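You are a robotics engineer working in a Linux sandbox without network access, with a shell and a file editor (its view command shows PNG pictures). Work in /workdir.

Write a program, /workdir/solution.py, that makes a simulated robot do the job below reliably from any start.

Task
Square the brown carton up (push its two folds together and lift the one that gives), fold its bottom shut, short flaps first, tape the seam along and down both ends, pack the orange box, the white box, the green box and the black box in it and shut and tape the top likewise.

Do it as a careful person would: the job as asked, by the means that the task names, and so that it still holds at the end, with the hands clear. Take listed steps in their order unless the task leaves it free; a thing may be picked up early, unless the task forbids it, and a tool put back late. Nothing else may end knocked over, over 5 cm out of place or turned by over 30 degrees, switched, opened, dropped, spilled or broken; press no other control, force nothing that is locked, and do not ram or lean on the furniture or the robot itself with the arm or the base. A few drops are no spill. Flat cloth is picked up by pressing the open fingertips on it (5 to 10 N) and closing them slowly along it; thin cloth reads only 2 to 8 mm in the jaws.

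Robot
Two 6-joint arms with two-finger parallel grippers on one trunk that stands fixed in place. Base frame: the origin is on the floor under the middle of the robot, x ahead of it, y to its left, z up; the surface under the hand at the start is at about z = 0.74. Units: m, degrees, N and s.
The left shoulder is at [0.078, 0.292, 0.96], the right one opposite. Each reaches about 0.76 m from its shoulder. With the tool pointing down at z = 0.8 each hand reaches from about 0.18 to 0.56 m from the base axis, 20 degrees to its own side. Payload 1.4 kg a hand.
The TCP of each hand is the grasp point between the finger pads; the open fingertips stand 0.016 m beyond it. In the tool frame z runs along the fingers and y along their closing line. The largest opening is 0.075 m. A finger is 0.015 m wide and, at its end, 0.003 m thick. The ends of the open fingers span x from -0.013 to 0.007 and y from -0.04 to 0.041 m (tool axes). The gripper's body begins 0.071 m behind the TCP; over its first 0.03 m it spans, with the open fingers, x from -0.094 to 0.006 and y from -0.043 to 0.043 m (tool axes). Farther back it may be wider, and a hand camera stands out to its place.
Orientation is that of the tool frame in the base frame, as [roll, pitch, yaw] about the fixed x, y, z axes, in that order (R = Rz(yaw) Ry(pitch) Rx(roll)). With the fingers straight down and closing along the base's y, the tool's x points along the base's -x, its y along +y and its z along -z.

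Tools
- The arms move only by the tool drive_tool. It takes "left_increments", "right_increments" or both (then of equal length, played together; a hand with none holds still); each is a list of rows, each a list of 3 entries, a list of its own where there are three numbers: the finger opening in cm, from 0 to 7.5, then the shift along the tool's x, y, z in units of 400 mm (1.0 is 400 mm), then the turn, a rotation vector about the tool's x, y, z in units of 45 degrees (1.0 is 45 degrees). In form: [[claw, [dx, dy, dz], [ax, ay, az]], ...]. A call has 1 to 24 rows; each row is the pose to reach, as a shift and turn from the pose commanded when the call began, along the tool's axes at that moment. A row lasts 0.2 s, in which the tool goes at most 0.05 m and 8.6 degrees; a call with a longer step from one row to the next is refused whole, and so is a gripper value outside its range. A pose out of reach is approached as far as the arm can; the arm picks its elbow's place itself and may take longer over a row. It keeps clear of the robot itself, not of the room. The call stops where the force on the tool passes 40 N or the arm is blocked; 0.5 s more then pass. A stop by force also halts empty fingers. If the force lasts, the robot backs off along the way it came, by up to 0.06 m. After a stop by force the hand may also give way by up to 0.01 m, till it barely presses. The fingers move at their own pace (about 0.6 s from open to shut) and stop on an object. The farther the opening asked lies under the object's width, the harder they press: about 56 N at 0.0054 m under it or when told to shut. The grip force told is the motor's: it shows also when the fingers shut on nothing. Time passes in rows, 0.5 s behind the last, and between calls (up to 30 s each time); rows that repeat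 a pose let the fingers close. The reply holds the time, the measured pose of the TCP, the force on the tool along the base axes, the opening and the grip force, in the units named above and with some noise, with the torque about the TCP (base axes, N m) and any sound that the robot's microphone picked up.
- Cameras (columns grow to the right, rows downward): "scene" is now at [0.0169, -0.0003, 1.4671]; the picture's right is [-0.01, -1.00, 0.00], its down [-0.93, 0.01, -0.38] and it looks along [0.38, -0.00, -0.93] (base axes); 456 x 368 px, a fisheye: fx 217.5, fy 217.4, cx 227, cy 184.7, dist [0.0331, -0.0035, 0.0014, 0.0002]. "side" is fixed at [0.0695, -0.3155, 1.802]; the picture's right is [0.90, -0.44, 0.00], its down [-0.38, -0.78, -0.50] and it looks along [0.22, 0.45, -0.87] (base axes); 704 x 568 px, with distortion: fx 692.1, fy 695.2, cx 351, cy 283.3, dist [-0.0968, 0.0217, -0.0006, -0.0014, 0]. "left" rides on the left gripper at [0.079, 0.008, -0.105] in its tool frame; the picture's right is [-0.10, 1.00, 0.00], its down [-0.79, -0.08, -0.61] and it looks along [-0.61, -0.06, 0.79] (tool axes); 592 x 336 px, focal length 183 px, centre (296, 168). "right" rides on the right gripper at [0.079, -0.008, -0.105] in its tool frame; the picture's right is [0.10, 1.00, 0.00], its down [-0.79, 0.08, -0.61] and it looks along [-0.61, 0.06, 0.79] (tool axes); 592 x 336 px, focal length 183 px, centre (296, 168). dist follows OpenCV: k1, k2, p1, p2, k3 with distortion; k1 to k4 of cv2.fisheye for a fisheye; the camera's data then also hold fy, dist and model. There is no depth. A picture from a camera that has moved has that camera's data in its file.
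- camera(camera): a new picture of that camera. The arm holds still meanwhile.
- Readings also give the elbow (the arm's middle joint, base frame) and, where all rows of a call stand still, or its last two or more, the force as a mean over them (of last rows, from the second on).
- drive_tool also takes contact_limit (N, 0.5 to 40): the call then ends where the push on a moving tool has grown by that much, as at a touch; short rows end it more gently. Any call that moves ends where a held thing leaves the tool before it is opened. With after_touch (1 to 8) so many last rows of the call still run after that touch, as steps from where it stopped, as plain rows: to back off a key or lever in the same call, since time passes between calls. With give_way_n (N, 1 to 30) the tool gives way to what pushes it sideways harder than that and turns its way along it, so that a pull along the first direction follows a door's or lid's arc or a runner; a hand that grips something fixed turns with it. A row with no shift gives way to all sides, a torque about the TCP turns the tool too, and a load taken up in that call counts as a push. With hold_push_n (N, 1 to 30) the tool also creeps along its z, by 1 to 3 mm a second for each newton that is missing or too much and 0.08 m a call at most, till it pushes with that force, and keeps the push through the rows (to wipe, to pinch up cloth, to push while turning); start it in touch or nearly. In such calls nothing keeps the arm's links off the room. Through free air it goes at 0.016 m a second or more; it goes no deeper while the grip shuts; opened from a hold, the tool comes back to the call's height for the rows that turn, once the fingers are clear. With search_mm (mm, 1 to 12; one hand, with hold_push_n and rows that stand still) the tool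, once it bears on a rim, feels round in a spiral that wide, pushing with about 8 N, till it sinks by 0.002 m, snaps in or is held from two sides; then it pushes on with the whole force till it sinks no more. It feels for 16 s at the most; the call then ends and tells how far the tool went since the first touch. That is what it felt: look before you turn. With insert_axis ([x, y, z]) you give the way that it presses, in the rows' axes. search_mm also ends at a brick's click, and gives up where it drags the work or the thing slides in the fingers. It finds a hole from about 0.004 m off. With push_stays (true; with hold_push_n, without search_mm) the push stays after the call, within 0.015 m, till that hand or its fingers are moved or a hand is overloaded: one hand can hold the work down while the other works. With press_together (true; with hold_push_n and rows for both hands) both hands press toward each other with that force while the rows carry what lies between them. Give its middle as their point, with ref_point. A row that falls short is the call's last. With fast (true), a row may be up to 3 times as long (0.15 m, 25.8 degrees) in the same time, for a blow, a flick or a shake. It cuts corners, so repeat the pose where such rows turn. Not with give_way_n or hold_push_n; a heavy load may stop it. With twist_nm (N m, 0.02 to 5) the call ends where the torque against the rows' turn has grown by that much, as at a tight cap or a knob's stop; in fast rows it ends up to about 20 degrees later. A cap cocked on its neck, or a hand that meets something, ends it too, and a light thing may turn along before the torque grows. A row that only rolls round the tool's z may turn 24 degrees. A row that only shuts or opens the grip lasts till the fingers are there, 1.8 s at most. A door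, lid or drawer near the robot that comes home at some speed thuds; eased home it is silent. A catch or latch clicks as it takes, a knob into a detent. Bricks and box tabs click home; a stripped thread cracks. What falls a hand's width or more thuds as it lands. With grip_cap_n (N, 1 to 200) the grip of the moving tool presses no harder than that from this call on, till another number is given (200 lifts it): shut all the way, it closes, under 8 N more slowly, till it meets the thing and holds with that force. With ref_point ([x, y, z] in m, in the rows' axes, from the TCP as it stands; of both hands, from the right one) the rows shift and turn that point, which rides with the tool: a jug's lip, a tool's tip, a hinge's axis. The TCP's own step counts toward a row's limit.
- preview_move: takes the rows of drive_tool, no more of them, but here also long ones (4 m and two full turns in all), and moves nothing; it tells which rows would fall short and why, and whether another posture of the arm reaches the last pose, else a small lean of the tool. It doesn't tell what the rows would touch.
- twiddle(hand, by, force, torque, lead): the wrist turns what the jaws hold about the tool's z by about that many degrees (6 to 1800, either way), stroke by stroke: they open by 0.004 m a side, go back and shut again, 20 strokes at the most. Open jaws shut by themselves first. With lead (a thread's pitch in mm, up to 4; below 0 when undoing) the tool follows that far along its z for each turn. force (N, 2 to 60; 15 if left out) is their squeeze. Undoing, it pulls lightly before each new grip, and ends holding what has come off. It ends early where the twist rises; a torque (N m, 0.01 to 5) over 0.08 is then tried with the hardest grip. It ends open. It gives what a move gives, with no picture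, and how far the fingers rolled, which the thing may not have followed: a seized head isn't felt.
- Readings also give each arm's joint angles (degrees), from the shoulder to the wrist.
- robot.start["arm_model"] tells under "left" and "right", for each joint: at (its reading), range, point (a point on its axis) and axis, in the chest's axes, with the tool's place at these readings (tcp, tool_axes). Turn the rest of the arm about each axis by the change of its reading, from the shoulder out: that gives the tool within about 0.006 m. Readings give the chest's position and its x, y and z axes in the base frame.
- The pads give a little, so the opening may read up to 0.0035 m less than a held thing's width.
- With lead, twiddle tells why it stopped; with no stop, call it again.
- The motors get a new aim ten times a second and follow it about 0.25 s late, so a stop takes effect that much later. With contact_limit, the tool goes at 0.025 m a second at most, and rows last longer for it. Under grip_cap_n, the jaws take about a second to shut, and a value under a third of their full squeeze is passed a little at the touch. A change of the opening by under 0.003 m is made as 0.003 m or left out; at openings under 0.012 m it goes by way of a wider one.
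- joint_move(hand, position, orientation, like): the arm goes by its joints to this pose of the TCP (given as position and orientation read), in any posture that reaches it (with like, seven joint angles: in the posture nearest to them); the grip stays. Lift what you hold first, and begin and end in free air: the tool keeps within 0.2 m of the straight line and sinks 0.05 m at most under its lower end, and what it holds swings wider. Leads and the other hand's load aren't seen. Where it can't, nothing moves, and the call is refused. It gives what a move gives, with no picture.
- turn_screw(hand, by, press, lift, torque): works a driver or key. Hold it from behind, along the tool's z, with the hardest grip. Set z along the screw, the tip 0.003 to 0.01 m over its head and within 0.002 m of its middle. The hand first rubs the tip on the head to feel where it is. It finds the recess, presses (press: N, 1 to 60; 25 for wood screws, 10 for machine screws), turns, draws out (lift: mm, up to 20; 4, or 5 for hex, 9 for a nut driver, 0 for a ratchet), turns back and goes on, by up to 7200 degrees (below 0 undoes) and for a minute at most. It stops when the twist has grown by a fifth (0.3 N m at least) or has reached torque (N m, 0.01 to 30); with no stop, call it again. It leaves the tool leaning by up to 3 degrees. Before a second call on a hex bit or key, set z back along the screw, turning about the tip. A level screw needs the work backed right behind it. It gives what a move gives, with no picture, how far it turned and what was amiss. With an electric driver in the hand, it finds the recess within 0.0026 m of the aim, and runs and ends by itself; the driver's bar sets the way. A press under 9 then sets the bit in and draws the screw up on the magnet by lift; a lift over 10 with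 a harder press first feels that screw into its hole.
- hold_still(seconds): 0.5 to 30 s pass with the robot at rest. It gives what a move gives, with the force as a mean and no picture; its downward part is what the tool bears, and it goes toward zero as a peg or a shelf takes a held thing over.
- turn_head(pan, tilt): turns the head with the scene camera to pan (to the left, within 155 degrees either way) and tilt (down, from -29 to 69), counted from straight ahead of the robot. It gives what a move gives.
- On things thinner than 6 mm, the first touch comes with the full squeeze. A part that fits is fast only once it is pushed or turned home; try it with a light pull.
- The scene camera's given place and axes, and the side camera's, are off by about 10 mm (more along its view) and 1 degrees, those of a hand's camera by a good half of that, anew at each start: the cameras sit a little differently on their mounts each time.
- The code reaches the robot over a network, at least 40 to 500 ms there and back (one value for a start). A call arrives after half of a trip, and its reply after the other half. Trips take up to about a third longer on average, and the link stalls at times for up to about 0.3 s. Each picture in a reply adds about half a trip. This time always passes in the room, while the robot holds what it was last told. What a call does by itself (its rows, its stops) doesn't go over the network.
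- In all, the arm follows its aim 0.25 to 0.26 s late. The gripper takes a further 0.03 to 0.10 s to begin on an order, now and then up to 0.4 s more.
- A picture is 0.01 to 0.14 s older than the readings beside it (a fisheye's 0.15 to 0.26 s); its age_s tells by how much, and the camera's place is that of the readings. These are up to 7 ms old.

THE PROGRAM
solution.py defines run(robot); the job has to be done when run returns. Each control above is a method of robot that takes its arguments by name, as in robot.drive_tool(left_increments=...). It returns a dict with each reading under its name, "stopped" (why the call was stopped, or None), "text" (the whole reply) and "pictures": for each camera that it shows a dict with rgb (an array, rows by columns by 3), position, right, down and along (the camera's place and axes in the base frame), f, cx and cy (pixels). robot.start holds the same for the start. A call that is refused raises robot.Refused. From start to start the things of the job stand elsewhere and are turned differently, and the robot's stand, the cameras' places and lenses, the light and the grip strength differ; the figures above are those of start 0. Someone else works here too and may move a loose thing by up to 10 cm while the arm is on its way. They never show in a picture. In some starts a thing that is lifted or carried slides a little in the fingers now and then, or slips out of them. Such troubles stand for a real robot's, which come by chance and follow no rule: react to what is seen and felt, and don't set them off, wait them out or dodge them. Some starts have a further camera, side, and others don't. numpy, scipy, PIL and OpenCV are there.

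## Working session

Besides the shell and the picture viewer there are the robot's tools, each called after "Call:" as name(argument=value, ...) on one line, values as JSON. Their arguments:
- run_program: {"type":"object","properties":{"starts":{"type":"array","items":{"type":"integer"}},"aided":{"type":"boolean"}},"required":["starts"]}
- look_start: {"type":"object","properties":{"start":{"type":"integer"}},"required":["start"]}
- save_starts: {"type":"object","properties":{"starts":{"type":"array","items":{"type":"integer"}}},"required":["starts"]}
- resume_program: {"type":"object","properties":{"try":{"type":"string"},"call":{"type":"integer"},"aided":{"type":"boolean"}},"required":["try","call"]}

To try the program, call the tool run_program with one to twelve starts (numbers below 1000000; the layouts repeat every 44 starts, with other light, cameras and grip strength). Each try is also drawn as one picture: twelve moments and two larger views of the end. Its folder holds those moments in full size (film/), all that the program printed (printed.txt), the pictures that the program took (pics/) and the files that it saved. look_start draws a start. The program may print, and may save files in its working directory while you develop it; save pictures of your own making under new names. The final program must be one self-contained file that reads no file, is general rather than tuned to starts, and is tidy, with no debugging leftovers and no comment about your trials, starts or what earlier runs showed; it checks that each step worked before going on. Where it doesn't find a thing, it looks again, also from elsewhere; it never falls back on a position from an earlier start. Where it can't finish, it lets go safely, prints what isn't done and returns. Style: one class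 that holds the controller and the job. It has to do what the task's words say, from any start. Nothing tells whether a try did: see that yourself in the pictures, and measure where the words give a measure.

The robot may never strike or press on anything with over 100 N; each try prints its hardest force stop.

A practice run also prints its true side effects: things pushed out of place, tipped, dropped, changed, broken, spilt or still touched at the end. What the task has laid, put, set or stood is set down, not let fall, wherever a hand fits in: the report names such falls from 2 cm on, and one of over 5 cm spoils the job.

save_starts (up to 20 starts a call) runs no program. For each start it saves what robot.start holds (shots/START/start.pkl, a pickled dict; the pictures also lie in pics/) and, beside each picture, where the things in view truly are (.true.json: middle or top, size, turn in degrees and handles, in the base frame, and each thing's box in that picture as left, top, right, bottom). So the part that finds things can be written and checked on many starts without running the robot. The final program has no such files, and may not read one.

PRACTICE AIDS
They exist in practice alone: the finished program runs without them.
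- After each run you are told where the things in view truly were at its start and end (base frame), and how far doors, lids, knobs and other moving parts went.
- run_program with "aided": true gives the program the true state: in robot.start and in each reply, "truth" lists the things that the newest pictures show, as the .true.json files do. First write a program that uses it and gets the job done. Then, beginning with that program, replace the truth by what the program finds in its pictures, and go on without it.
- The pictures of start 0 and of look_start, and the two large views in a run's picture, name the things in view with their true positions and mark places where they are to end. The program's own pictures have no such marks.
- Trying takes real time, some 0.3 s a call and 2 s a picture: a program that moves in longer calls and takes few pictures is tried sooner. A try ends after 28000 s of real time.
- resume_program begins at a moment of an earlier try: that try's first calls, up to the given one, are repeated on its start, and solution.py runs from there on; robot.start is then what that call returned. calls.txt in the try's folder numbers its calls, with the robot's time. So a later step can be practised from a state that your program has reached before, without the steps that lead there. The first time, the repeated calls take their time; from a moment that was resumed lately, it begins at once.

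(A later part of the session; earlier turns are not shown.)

```bash
cd /workdir && cat src/e_tape.py src/g_job.py src/z_end.py
```

```text
    # ---- The tape gun. A hold is the pose of the left hand in the gun's frame. ----

    TAPING_HOLD = (vec(-0.062, -0.017, 0), rot(X, 180))
    SHIFTING_HOLDS = [(vec(-0.085, -0.017, 0.002), rot(Z, turn) @ rot(Y, -tilt) @ DOWN)
                      for turn, tilt in ((0, 0), (180, 0), (0, 15), (180, 15), (0, 30), (0, 42))]
    LID_PUSH = 7

    def find_gun(self):
        def find(view):
            for guess, reach, turn in ((self.gun_place, 0.14, 30), ((0.44, 0.2, 0), 0.36, 180)):
                for shape in (gun_lying, gun_overturned):
                    if guess is not None and (found := locate(view, shape, 'red', guess, reach, turn))[1] > 0.55:
                        return found[0], shape
            return None
        self.gun_place, self.gun_shape = self.seek('tape gun', find)

    def at_lying_gun(self, place, hold, rise=0):
        frame = rot(Z, place[2])
        return vec(*place[:2], TABLE + GUN[2] / 2 + rise) + frame @ hold[0], frame @ hold[1]

    def holds_gun(self):
        return self.claw[LEFT] == 0 and abs(self.opening(LEFT) - 0.022) < 0.005

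    def grasp_gun(self, hold):
        """Grips the lying gun, after a last look at it from close by."""
        middle, axes = self.at_lying_gun(self.gun_place, (vec(-0.04, -0.01, 0), hold[1]))
        self.swing((*self.reaching(LEFT, lambda axes: (middle - 0.16 * axes[:, 2], axes), axes, 2), 6), hold=2)
        view = self.look(LEFT)
        self.gun_place, [(points, matched)] = fit_outline(lambda x: (self.gun_shape(*x), [view]), self.gun_place,
                                                          (0.01, 0.01, 4), 'red', (14, 6, 3))
        if matched < 0.5 * max(points, 30):
            raise Failure('the tape gun is not where it was')
        position, axes = self.at_lying_gun(self.gun_place, hold)
        self.move((position - 0.05 * axes[:, 2], axes))
        self.settle((position, axes))
        self.grip(LEFT, 0, grip_cap_n=200)
        if not self.holds_gun():
            raise Failure('the tape gun was missed')
        self.gun_hold, self.burden[LEFT] = hold, (GUN_WEIGHT * Z, (GUN_MIDDLE - hold[0]) @ hold[1])

    def slipped(self, slip):
        """The taping hold after the gun has slid along and across the fingers and turned between them."""
        grasp, axes = self.TAPING_HOLD
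        return grasp + (slip[0], 0, slip[1]), rot(Y, slip[2]) @ axes

    def see_slip(self):
        """The slip that the hand's camera shows, which includes that camera's own errors; NaN if it is unclear."""
        view, (position, axes) = self.look(LEFT), self.pose(LEFT)
        view['clear'] = unhidden(view, [placed(solid, position, axes) for solid in hand_solids(self.opening(LEFT))[:3]])

        def build(slip):
            grasp, grasp_axes = self.slipped(slip)
            return gun_solids(position - axes @ grasp_axes.T @ grasp, axes @ grasp_axes.T), [view]
        slip, [(points, matched)] = fit_outline(build, np.zeros(3), (0.006, 0.004, 4), 'red', (24, 12, 6, 3))
        return slip if matched > 0.35 * points else slip * np.nan

    def release_gun(self, position, axes):
        """Sets the gun down from just over the mat and takes the hand away."""
        self.settle((position + 0.015 * Z, axes), tolerance=0.002, tries=2)
        self.move((position - 0.003 * Z, axes), step=0.004, hold=1)
        self.burden[LEFT] = None
        self.move((position, axes), hold=2)
        self.grip(LEFT, 6, grip_cap_n=200)
        self.move([(position - 0.05 * axes[:, 2], axes), (position - 0.05 * axes[:, 2] + 0.06 * Z, axes)])
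        self.park(LEFT)

    def plan_shift(self, goal):
        """The best (cost, hold, poses) for taking the lying gun to a goal, or as far toward it as the arm can."""
        plans = []
        for (rank, hold), laps in itertools.product(enumerate(self.SHIFTING_HOLDS), (0, -360, 360)):
            (start, axes), (end, _) = (self.at_lying_gun(place, hold) for place in (self.gun_place, goal))
            turn = wrap(goal[2] - self.gun_place[2], 360) + laps
            way = [(start + (end - start) * share, rot(Z, turn * share) @ axes) for share in np.linspace(0, 1, 13)]
            poses = list(itertools.takewhile(lambda pose: self.margin(LEFT, pose) > 3, way))
            if len(poses) > 1 and abs(turn) < 270 and clearance(way[0], 0.06, [bounds(self.solids)]) > 0.003:
                plans.append((abs(turn) / 100 + rank / 10 + (len(way) - len(poses)) / 3, hold, poses))
        if not plans:
            raise Failure('the tape gun is out of reach')
        return cheapest(plans)

    def right_gun(self):
        """Lifts the overturned gun by its end in a loose grip till it hangs, and lays it down the other way round."""
        def at(x, z, tilt):
            return vec(x, y, TABLE + z), facing(LEFT, 0, tilt)
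        self.grasp_gun((vec(-0.112, -0.017, -0.006), rot(Y, -36) @ DOWN))
        (x, y, _), length = self.aim[LEFT][0], 0.286
        self.burden[LEFT] = GUN_WEIGHT / 2 * Z, 0 * Z
        self.grip(LEFT, 0, grip_cap_n=10)
        self.move([at(0.44 + (x - 0.44) * np.cos(angle), 0.025 + length * np.sin(angle), 36 + 10 * angle)
                   for angle in np.radians(range(10, 91, 10))], step=0.015, hold=4)
        self.grip(LEFT, 0, grip_cap_n=200)
        way = [at(0.325 + length * np.sin(angle), 0.008 + 0.021 * np.sin(angle) + length * np.cos(angle), 32 - 4.5 * angle)
               for angle in np.radians(range(20, 91, 10))]
        self.move([(way[0][0] + 0.025 * Z, way[0][1]), way[0]], step=0.01)
        self.grip(LEFT, 0, grip_cap_n=10)
        self.move(way[:-1], step=0.015)
        self.release_gun(*way[-1])
        self.gun_place = vec(0.48, y, 180)

    def shift_gun(self, goal):
        """Takes the gun, just clear of the mat, to some (x, y, yaw); if it lies by the carton, to the left first."""
        for _ in range(8):
            self.find_gun()
            x, y, yaw = self.gun_place
            aim = goal if self.gun_shape is gun_lying else vec(0.46, self.gun_home[1], 0)
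            if np.hypot(x - aim[0], y - aim[1]) > 0.02 or abs(wrap(yaw - aim[2], 360)) > 8:
                _, hold, poses = self.plan_shift(vec(x, aim[1], yaw) if y < self.spot[1] + 0.17 else aim)
                self.grasp_gun(hold)
                self.move([(position + 0.015 * Z, axes) for position, axes in poses], step=0.012)
                self.release_gun(*poses[-1])
                self.gun_place = vec(*placed(-hold[0] @ hold[1], *poses[-1])[:2], bearing((poses[-1][1] @ hold[1].T)[:, 0]))
            elif self.gun_shape is gun_overturned:
                self.right_gun()
            else:
                return
        raise Failure('the tape gun could not be brought to its place')

    def carry_gun(self, by_way_of, goal):
        """Turns the gun evenly to a pose of the hand, while its roller goes there by way of some point."""
        (start, axes), roller = self.aim[LEFT], self.roller_in_hand()
        points = np.array([placed(roller, start, axes), by_way_of, placed(roller, *goal)])
        poses = []
        for share in np.linspace(0, 1, 11)[1:]:
            turning = axes @ turned(turn_between(axes, goal[1]) * share)
            poses.append(([np.interp(share, (0, 0.6, 1), values) for values in points.T] - turning @ roller, turning))
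        self.move(poses, step=0.03, hold=1)

    def put_gun_down(self):
        """Lays the gun back where it was taken from, passing to the left of the carton."""
        pose = self.at_lying_gun(self.gun_place, self.gun_hold)
        height = max(placed(self.roller_in_hand(), *self.aim[LEFT])[2] - 0.05, TABLE + 0.07)
        self.carry_gun(vec(0.38, self.spot[1] + 0.19, height), (pose[0] + 0.03 * Z, pose[1]))
        self.release_gun(*pose)

    # ---- Taping ----

    def roller_in_hand(self):
        return (ROLLER - self.gun_hold[0]) @ self.gun_hold[1]

    def roller(self, carton):
        """Where the roller is in the carton's frame."""
        return (placed(self.roller_in_hand(), *self.pose(LEFT)) - carton[0]) @ carton[1]

    def at_seam(self, carton, point, lean, force=0 * Z):
        """The left hand's aim for the roller at a point of the carton's frame, with the gun leaning ahead."""
        (centre, frame), (grasp, axes) = carton, self.gun_hold
        gun = frame @ rot(Y, lean) @ np.c_[-Z, -X, Y]
        pose = centre + frame @ point + gun @ (grasp - ROLLER), gun @ axes
        return self.pushing(LEFT, pose, frame @ force, self.roller_in_hand())

    def on_lid(self, carton, x, y, height, force=0, lean=41):
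        """The aim for the right hand's shut fingers, their sloping backs lying across the seam and pressing down."""
        centre, frame = carton
        point = centre + frame @ (x, y, HINGES[0] + CARD / 2 + height)
        return (*self.reaching(RIGHT, lambda axes: self.pushing(RIGHT, tip_on(point, axes), -force * Z),
                               facing(RIGHT, lean, 6, bearing(frame[:, 0]), 90), 3), 0)

    def hold_flaps(self, carton):
        """Presses both long flaps down on the far half of the seam."""
        lid = functools.partial(self.on_lid, carton, 0.062)
        self.swing(right=lid(0.024, 0.085))
        self.settle(right=lid(0.024, 0.05), tries=2)
        self.confirm_carton()
        self.move(right=[lid(0.024, 0.036, 2), lid(0.022, 0.02, 7), lid(0.019, 0.008, 10)], step=0.008)
        self.bear_down(RIGHT, lambda rise: lid(0.018, rise, 12), 13)

    def brace(self, carton):
        """Takes the right hand off the seam and presses on the carton beside it."""
        lid = functools.partial(self.on_lid, carton, 0.01, -0.052, lean=38)
        self.move(right=[self.on_lid(carton, *place) for place in (
            (0.062, 0.018, 0), (0.066, 0.01, 0.025, 0, 46), (0.05, -0.052, 0.025, 0, 46))], step=0.015)
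        self.settle(right=lid(0.012), tries=2)
        self.move(right=lid(0), step=0.006)
        self.bear_down(RIGHT, lambda rise: lid(rise, 12), 12)

    def draw(self, carton, x, z, ahead=0, down=0):
        """Aims the roller at a point of the seam's plane with some force; tells the (x, z) that it has got to."""
        self.steer -= 0.6 * self.roller(carton)[1]
        lean = np.interp(x, (-0.04, 0.08), (15, 42))
        self.move(self.at_seam(carton, vec(x, self.steer, z), lean, vec(ahead, 0, -down)), step=0.008, hold=1)
        x, y, z = self.roller(carton)
        if abs(y) > 0.025:
            raise Failure('the roller left the seam')
        return x, z

    def draw_on_lid(self, carton, x):
        """Draws the roller to some x and adjusts its push on the lid; tells the height that it is at."""
        z = self.draw(carton, x, ROLLER_WAY[1], down=self.press)[1]
        self.press = np.clip(self.press + 0.35 * (self.LID_PUSH - GUN_WEIGHT - self.force(LEFT)[2]), 5, 12)
        return z

    def start_tape(self, carton):
        """Sticks the tape on the near end and draws it up, round the edge and a third of the way along."""
        end, top = ROLLER_WAY
        self.move([self.at_seam(carton, vec(-0.13, 0, height), 15) for height in (0.07, -0.005)], step=0.025)
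        self.settle(self.at_seam(carton, vec(-end - 0.012, 0, 0), 15))
        self.steer = 0
        self.draw(carton, -end, 0, 2)
        wall = np.median([self.draw(carton, -end, height, 5)[0] for height in np.arange(0, 0.04, 0.009)])
        for height in np.arange(0.04, top + 0.028, 0.004):
            if self.draw(carton, -end, height, 3.3 + 100 * max(height - top, 0))[0] > wall + 0.013:
                break
        else:
            raise Failure('the roller is caught at the near end')
        self.steer, self.press = 0, self.LID_PUSH
        for x in np.linspace(wall + 0.018, -0.04, 5):
            if self.draw_on_lid(carton, x) < top - 0.022:
                raise Failure('the roller fell back off the lid')

    def finish_tape(self, carton):
        """Draws the tape on to the far edge and down that end."""
        end, top = ROLLER_WAY
        lid = np.median([self.draw_on_lid(carton, x) for x in np.linspace(self.roller(carton)[0], 0.08, 7)[1:]])
        for x in np.arange(0.085, end + 0.036, 0.005):
            x, z = self.draw(carton, x, top, down=self.press - 1)
            if x > end - 0.01 and (lid - z) / 0.005 - self.force(LEFT)[2] / 6 > 1.25:
                break
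        else:
            raise Failure('the roller is caught at the far end')
        self.draw(carton, end + 0.002, lid - 0.022)
        self.draw(carton, end, lid - 0.022, -2.5, 0.5)
        for height in np.linspace(lid - 0.022, 0.008, 4):
            self.heard = ''
            self.draw(carton, end, height, -5, 0.5)

    def cut_tape(self, carton):
        """Rocks the gun back till its blade parts the tape, and takes both hands away."""
        lean = 42
        while 'snap' not in self.heard and lean > 26:
            lean -= 4
            self.move(self.at_seam(carton, vec(ROLLER_WAY[0], self.steer, 0.008), lean, -4 * X), hold=1)
        self.move([self.at_seam(carton, vec(*point), lean) for *point, lean in (
            (0.135, 0, 0.008, lean), (0.15, 0, 0.03, 24), (0.16, 0, 0.06, 15), (0.15, 0.05, 0.075, 10),
            (0.11, 0.125, 0.06, 10))], step=0.015)
        self.move(right=self.on_lid(carton, 0.01, -0.07, 0.07))
        self.park(RIGHT)

    def inspect_tape(self, stance):
        """Looks at the lid and at both ends for the tape."""
        centre, frame = carton = self.find_carton(stance, SHUT)
        yaw, end = bearing(frame[:, 0]), LENGTH / 2 + CARD
        covers = [tape_cover(self.look('scene'), carton, SEAM)]
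        poses = {LEFT: (centre + frame @ (0.18, 0.09, 0.062), facing(LEFT, 33, -10, yaw, -140), OPEN),
                 RIGHT: (centre + frame @ (-0.088, -0.086, 0.076), facing(RIGHT, 30, 33, yaw, 34), OPEN)}
        raised = {hand: (position + 0.05 * Z, *rest) for hand, (position, *rest) in poses.items()}
        self.swing(**raised)
        self.move(**poses, hold=2)
        for hand in HANDS:
            covers.append(tape_cover(self.look(hand), carton, [(SIDE[hand] * end, z) for z in np.linspace(0.036, 0.014, 8)]))
        self.move(**raised)
        self.park(*HANDS)
        if min(covers) < 0.85:
            self.taped = None
            raise Failure('the tape does not cover the seam and both ends')

    def tape_seam(self, stance):
        """Tapes the seam on top of the carton, along and down both ends.

        The gun is first turned on the mat, since the far end needs a hold that its place of rest doesn't allow.
        """
        if self.taped is not stance:
            self.shift_gun(vec(0.41, max(self.gun_home[1] - 0.065, self.spot[1] + 0.29), -105))
            self.hold_flaps(self.place_carton(stance, CREASED, SHUT))
            carton = self.find_carton(stance, SHUT)
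            self.grasp_gun(self.TAPING_HOLD)
            at_first = self.see_slip()
            self.move([self.shifted(LEFT, height * Z) for height in (0.01, 0.03)], step=0.02)
            self.carry_gun(placed(vec(-0.03, 0.135, 0.085), *carton), self.at_seam(carton, vec(-0.125, 0.02, 0.085), 15))
            self.gun_hold = self.slipped(np.nan_to_num(self.see_slip() - at_first))
            self.start_tape(carton)
            self.brace(carton)
            self.finish_tape(carton)
            self.taped = stance
            self.cut_tape(carton)
            self.put_gun_down()
        self.inspect_tape(stance)

    # ---- The job ----

    def let_go(self):
        """Sets down what the hands hold and takes them clear."""
        gun_aloft = self.burden[LEFT] and self.holds_gun() and self.pose(LEFT)[0][2] > TABLE + 0.06
        if not gun_aloft:
            self.burden[LEFT] = None
            for hand in HANDS:
                if self.claw[hand] == 0 and self.opening(hand) > 0.002:
                    with contextlib.suppress(Stopped):
                        self.lower(hand, 0.25, 5, 0.005)
                    self.grip(hand, self.opening(hand) * 100 + 1.2)
        self.back_off(*HANDS)
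        self.park(RIGHT)
        if gun_aloft:
            self.put_gun_down()
        self.park(LEFT)

    def attempt(self, step):
        """Carries out a step, again from its beginning if it fails; tells the last failure, or None."""
        for _ in range(6):
            try:
                return step()
            except (Failure, self.robot.Refused) as error:
                failure = error
                with contextlib.suppress(Failure, self.robot.Refused):
                    self.let_go()
        return failure

    def steps(self):
        return [('calibrating the arms', self.calibrate),
                ('finding the things', self.take_stock),
                ('clearing the boxes off the mat', self.line_boxes_up),
                ('squaring the carton up', self.square_up),
                ('standing it on end', self.stand_up),
                ('folding the bottom shut', self.fold_bottom),
                ('taping the bottom', functools.partial(self.tape_seam, on_flaps)),
                ('turning the carton over', self.turn_over),
                *((f'packing the {colour} box', functools.partial(self.pack_box, colour, berth))
                  for colour, berth in zip(BOXES, self.BERTHS)),
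                ('folding the top shut', self.fold_top),
                ('taping the top', functools.partial(self.tape_seam, upright)),
                ('putting the tape gun back', lambda: self.shift_gun(self.gun_home))]

    def run(self):
        steps = self.steps()
        for i, (_, step) in enumerate(steps):
            if failure := self.attempt(step):
                print(f'Stopped, as {failure}. Not done: ' + ', '.join(name for name, _ in steps[i:]) + '.')
                return
        print('The carton is packed, and shut and taped at both ends.')


def run(robot):
    CartonPacker(robot).run()
```

```bash
cd /workdir && cat src/b_core.py
```

```text
class CartonPacker:
    """The controller and the job."""

    HEAD_TILT = 65
    LEAST_BEND = 32  # A straighter elbow makes the joints' friction read as a large force.
    PARKED = vec(-65, -10, 105, 70, 90, 0)
    REST_POSTURE = vec(0, 20, 100, 60, 90, 0)
    FINGER_ENDS = vec((0.004, -0.04, 0.015), (0.004, 0.04, 0.015))

    def __init__(self, robot):
        self.robot = robot
        self.reading = robot.start
        self.arm_errors = {hand: np.zeros(11) for hand in HANDS}
        self.mount_errors = {camera: np.zeros(6) for camera in (*HANDS, 'scene')}
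        self.command = {hand: self.read_pose(hand) for hand in HANDS}
        self.aim = dict(self.command)
        self.claw = {hand: OPEN for hand in HANDS}
        self.burden = {hand: None for hand in HANDS}
        self.heard = ''
        self.boxes, self.dropped, self.row, self.fixtures, self.placard = {}, set(), [], [], FAR_AWAY
        self.flat = self.spot = self.shape = self.solids = self.skew = self.floor = None
        self.gun_shape = self.gun_place = self.gun_home = self.gun_hold = self.steer = self.press = self.taped = None

    # ---- Readings and motion. Poses are true ones: the arms' errors are taken out on the way. ----

    def read_pose(self, hand):
        return (np.array(self.reading[hand + '_position'], float),
                Rotation.from_euler('xyz', self.reading[hand + '_orientation'], degrees=True).as_matrix())

    def read_joints(self, hand):
        return inverse(hand, *self.read_pose(hand))[0]

    def true_pose(self, hand, q):
        return arm_with_errors(hand, q, self.arm_errors[hand])

    def pose(self, hand):
        return self.true_pose(hand, self.read_joints(hand))

    def tip(self, hand):
        position, axes = self.pose(hand)
        return position + axes @ TIP

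    def force(self, hand):
        return np.array(self.reading.get(hand + '_mean force', self.reading[hand + '_contact_force']), float)

    def opening(self, hand):
        return self.reading[hand + '_grip_width']

    def joints_for(self, hand, pose):
        """The joint readings at a pose, and the margin to the end of the arm's reach (negative beyond it)."""
        errors = self.arm_errors[hand]
        plumb = rot(X, errors[9]) @ rot(Y, errors[10])
        q, reach = inverse(hand, (pose[0] - errors[6:9] - arm_base(hand)) @ plumb + arm_base(hand), plumb.T @ pose[1])
        q = q - errors[:6]
        return q, min(reach / 2 - 1, *(q - RANGES[:, 0]), *(RANGES[:, 1] - q))

    def margin(self, hand, pose):
        return self.joints_for(hand, pose)[1]

    def reaching(self, hand, pose_for, axes, margin=6, most=48):
        """The pose_for(axes) whose axes are tilted away from the arm's base as little as its reach allows."""
        pivot = np.cross(unit((pose_for(axes)[0] - arm_base(hand)) * (1, 1, 0)), Z)
        poses = []
        for tilt in range(0, most + 1, 2):
            poses.append(pose_for(rot(pivot, tilt) @ axes))
            if self.margin(hand, poses[-1]) >= margin:
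                break
        return max(poses, key=lambda pose: self.margin(hand, pose))

    def yielding(self, hand, q, force, point):
        """How far the joints yield while the tool exerts a force at one of its points."""
        def place(q):
            return placed(point, *self.true_pose(hand, q))
        return YIELD * [(place(q + 0.01 * e) - place(q)) @ force / np.radians(0.01) for e in np.eye(6)]

    def pushing(self, hand, pose, force, point=TIP):
        """The aim that leaves the soft arm at a pose while it exerts a force."""
        q = self.joints_for(hand, (pose[0] + FLEX * force, pose[1]))[0]
        return self.true_pose(hand, q + self.yielding(hand, q, force, point))

    def poke(self, hand, point, axes, force=0 * Z, place=tip_at):
        """The aim for shut fingers that press with their tips at a point."""
        return (*self.reaching(hand, lambda axes: self.pushing(hand, place(point, axes), force), axes), 0)

    def joint_aim(self, hand, pose):
        """The joint angles to command for a pose, with the sag under what the hand carries made up for."""
        q = self.joints_for(hand, pose)[0]
        return q if self.burden[hand] is None else q + self.yielding(hand, q, *self.burden[hand])

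    def move(self, left=(), right=(), step=0.04, hold=0, **options):
        """Leads the hands together through poses, each with an optional finger opening in cm as third entry.

        A row covers at most step metres; hold repeats the last row.
        """
        ways = {hand: way if isinstance(way, list) else [way] for hand, way in zip(HANDS, (left, right)) if way}
        rows = {hand: [] for hand in ways}
        for i in range(max(map(len, ways.values()))):
            goals = {hand: way[min(i, len(way) - 1)] for hand, way in ways.items()}
            turns = {hand: turn_between(self.aim[hand][1], goals[hand][1]) for hand in ways}
            count = int(max(max(np.linalg.norm(goals[hand][0] - self.aim[hand][0]) / step,
                                np.linalg.norm(turns[hand]) / 7.5) for hand in ways) - 1e-3) + 1
            for hand, (position, axes, *claw) in goals.items():
                start, start_axes = self.aim[hand]
                self.claw[hand] = claw[0] if claw else self.claw[hand]
                for share in np.arange(1, count + 1) / count:
                    pose = start + (position - start) * share, start_axes @ turned(turns[hand] * share)
                    rows[hand].append((self.joint_aim(hand, pose), self.claw[hand]))
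                self.aim[hand] = position, axes
        self.play({hand: rows[hand] + rows[hand][-1:] * hold for hand in rows}, **options)

    def follow(self, stages, **options):
        """Moves through stages, each of which holds a pose for every hand that takes part."""
        self.move(**{hand: [stage[hand] for stage in stages] for hand in stages[0]}, **options)

    def swing(self, left=None, right=None, hold=0):
        """Takes the hands through free air to poses, with the joints turning evenly and no dip on the way."""
        rows = {}
        for hand, goal in zip(HANDS, (left, right)):
            if goal:
                start, end = inverse(hand, *self.command[hand])[0], self.joint_aim(hand, goal)
                floor = min(self.underside(hand, start), self.underside(hand, end))
                self.aim[hand], self.claw[hand] = goal[:2], goal[2] if len(goal) > 2 else self.claw[hand]
                rows[hand] = []
                for share in [*(0.5 - 0.5 * np.cos(np.linspace(0, np.pi, 8)[1:]))] + [1] * hold:
                    q = start + (end - start) * share
                    while self.underside(hand, q) < floor - 0.003:
                        q[1] -= 0.5
                    rows[hand].append((q, self.claw[hand]))
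        self.play(rows)

    def underside(self, hand, q):
        return placed(np.concatenate(hand_solids(0.075)), *self.true_pose(hand, q))[:, 2].min()

    def play(self, rows, **options):
        """Drives rows of (joint readings, finger opening), with rows put in between where a step is too long."""
        here = {hand: inverse(hand, *self.command[hand])[0] for hand in rows}
        poses = {hand: [] for hand in rows}
        for row in zip(*rows.values()):
            goals = {hand: np.clip(q, RANGES[:, 0] + 1, RANGES[:, 1] - 1) for hand, (q, _) in zip(rows, row)}
            for count in itertools.count(1):
                parts = {hand: [forward(hand, q) for q in np.linspace(here[hand], goals[hand], count + 1)]
                         for hand in rows}
                if all(np.linalg.norm(b[0] - a[0]) < 0.048 and np.linalg.norm(turn_between(a[1], b[1])) < 8.4
                       and np.abs(goals[hand] - here[hand]).max() < 11 * count
                       for hand, part in parts.items() for a, b in zip(part, part[1:])):
                    break
            for hand, (_, claw) in zip(rows, row):
                poses[hand] += [(*pose, claw) for pose in parts[hand][1:]]
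            here = goals
        for first in range(0, max(map(len, poses.values())), 24):
            increments = {}
            for hand in rows:
                origin, axes = self.command[hand]
                increments[hand + '_increments'] = [
                    [float(claw), list((position - origin) @ axes / 0.4), list(turn_between(axes, goal) / 45)]
                    for position, goal, claw in poses[hand][first:first + 24]]
                self.command[hand] = poses[hand][first:first + 24][-1][:2]
            self.reading = self.robot.drive_tool(**increments, **options)
            self.heard += str(self.reading.get('heard', ''))
            trouble = self.reading['stopped'] or next((key for key in self.reading if 'out of reach' in key), None)
            if trouble:
                self.command.update({hand: self.read_pose(hand) for hand in rows})
                self.aim.update({hand: self.pose(hand) for hand in rows})
                raise Stopped(trouble)

    def settle(self, left=None, right=None, tolerance=0.0012, tries=3):
        """Brings the hands to poses in free air, making up for what the joints' friction leaves short."""
        goals = {hand: goal for hand, goal in zip(HANDS, (left, right)) if goal}
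        self.move(hold=1, **goals)
        for _ in range(tries):
            rows = {}
            for hand, goal in goals.items():
                if np.linalg.norm(self.pose(hand)[0] - goal[0]) > tolerance:
                    short = self.joints_for(hand, goal)[0] - self.read_joints(hand)
                    rows[hand] = [(inverse(hand, *self.command[hand])[0] + 0.8 * short, self.claw[hand])] * 2
            if rows:
                self.play(rows)

    def shifted(self, hand, offset, *claw):
        return (self.aim[hand][0] + offset, self.aim[hand][1], *claw)

    def lower(self, hand, depth, force=4, step=0.003):
        """Lowers a hand step by step until something bears it; tells if that happened within a depth."""
        self.move(hold=2, **{hand: self.shifted(hand, -step * Z)})
        free = self.force(hand)[2]
        for _ in range(round(depth / step) - 1):
            self.move(hold=2, **{hand: self.shifted(hand, -step * Z)})
            if self.force(hand)[2] > free + force:
                return True
        return False

    def bear_down(self, hand, aim_for, force):
        """Finds the rise at which aim_for(rise) has a hand press down with some force."""
        rise = 0
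        for _ in range(4):
            self.move(hold=2, **{hand: aim_for(rise)})
            excess = self.force(hand)[2] - force
            if abs(excess) < 3:
                break
            rise += excess / 3500
        return rise

    def grip(self, hand, claw, rows=4, **options):
        self.move(**{hand: self.shifted(hand, 0 * Z, claw)}, hold=rows - 1, **options)

    def wait(self, seconds):
        self.reading = self.robot.hold_still(seconds=seconds)

    def park(self, *hands):
        """Swings hands out to the sides, where they hide nothing from the head."""
        self.swing(**{hand: self.true_pose(hand, self.PARKED) for hand in hands})

    def back_off(self, *hands):
        """Draws hands out of whatever they are at, up and a little apart, in short moves that may each be stopped."""
        for rise in (0, 0.03, 0.04, 0.05, 0.13):
            for hand in hands:
                position, axes = self.pose(hand)
                position = position + np.clip(1 - position[2], 0, rise) * Z + 0.15 * rise * SIDE[hand] * Y
                position -= 0.02 * axes[:, 2] * (rise == 0)
                pose = self.reaching(hand, lambda axes: tip_at(position + self.pose(hand)[1] @ TIP, axes), axes, 3, 16)
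                self.aim[hand] = pose
                with contextlib.suppress(Stopped):
                    self.play({hand: [(np.clip(self.joint_aim(hand, pose), *(RANGES.T + [[3], [-3]])), self.claw[hand])]})

    # ---- Pictures ----

    def robot_solids(self, camera):
        """The parts of the robot that can hide something from a camera."""
        solids = [block((0.1, y, 0.86), (0.16, y + 0.1, 0.9)) for y in np.arange(-0.4, 0.35, 0.1)]
        for hand in HANDS:
            parts = [placed(solid, *self.pose(hand)) for solid in hand_solids(self.opening(hand))]
            joints = [block(point - size, point + size)
                      for point, size in zip(links(hand, self.read_joints(hand))[0], (0.038, 0.038, 0.046, 0.04))]
            solids += parts[:3] if hand == camera else parts + [np.r_[a, b] for a, b in zip(joints, joints[1:])]
        return solids

    def corrected(self, view, arm_errors, mount_errors):
        """A view with its camera moved from where it was reported to where the errors put it."""
        position, axes = view['reported']
        if view['camera'] in HANDS:
            read, read_axes = forward(view['camera'], view['joints'])
            true, true_axes = arm_with_errors(view['camera'], view['joints'], arm_errors)
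            position, axes = true + true_axes @ read_axes.T @ (position - read), true_axes @ read_axes.T @ axes
        return dict(view, position=position + axes @ mount_errors[:3], axes=axes @ turned(mount_errors[3:]))

    def look(self, camera):
        """A new picture, with its camera's true pose and the mask of what the robot doesn't hide."""
        view = dict(self.robot.camera(camera=camera)['pictures'][camera], camera=camera)
        axes = Rotation.from_matrix(np.c_[view['right'], view['down'], view['along']]).as_matrix()
        view.update(rgb=balanced(view['rgb']), reported=(np.array(view['position'], float), axes),
                    joints=self.read_joints(camera) if camera in HANDS else None, placard=self.placard)
        view = self.corrected(view, self.arm_errors.get(camera), self.mount_errors[camera])
        view['clear'] = unhidden(view, self.robot_solids(camera))
        return view

    def viewpoints(self):
        """Pictures of the bench from one place after another, for as long as more are asked for."""
        yield self.look('scene')
        for pan in (-20, 20):
            self.robot.turn_head(pan=pan, tilt=58)
            view = self.look('scene')
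            self.robot.turn_head(pan=0, tilt=self.HEAD_TILT)
            yield view
        for hand in HANDS:
            if self.burden[hand] is None:
                self.swing(hold=2, **{hand: (vec(0.32, 0.2 * SIDE[hand], 1.01), facing(hand, 0, 16, -25 * SIDE[hand]), OPEN)})
                view = self.look(hand)
                self.park(hand)
                yield view

    def seek(self, name, find):
        """What find(view) makes of the first picture in which it finds its thing."""
        for view in self.viewpoints():
            if (found := find(view)) is not None:
                return found
        raise Failure(f'the {name} was not found')

    def seek_carton(self, name, shapes, *searches):
        """The (x, y, yaw) of the carton, which has one of some shapes; a search is a (guess, reach, turn)."""
        def find(view):
            for where in searches:
                fits = [(*fit_carton(view, shape, *where), shape) for shape in shapes]
                place, score, shape = max(fits, key=lambda fit: fit[1])
                if score > 0.55:
                    return place, shape
            return None
        place, self.shape = self.seek(name, find)
        self.solids, self.skew = self.shape(*place), place[3]
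        return place[:3]

    def confirm_carton(self):
        """Looks, with the hands about to touch it, whether the carton is still where it was found."""
        view, centre = self.look('scene'), np.concatenate(self.solids).mean(0)

        def moved(x):
            return [placed(solid - centre, centre + (*x[:2], 0), rot(Z, x[2])) for solid in self.solids], [view]
        shift, [(points, matched)] = fit_outline(moved, np.zeros(3), (0.01, 0.01, 4), 'brown', (8, 4, 2))
        if matched < 0.4 * points or np.any(np.abs(shift) > (0.007, 0.007, 5)):
            raise Failure('the carton is not where it was')
```

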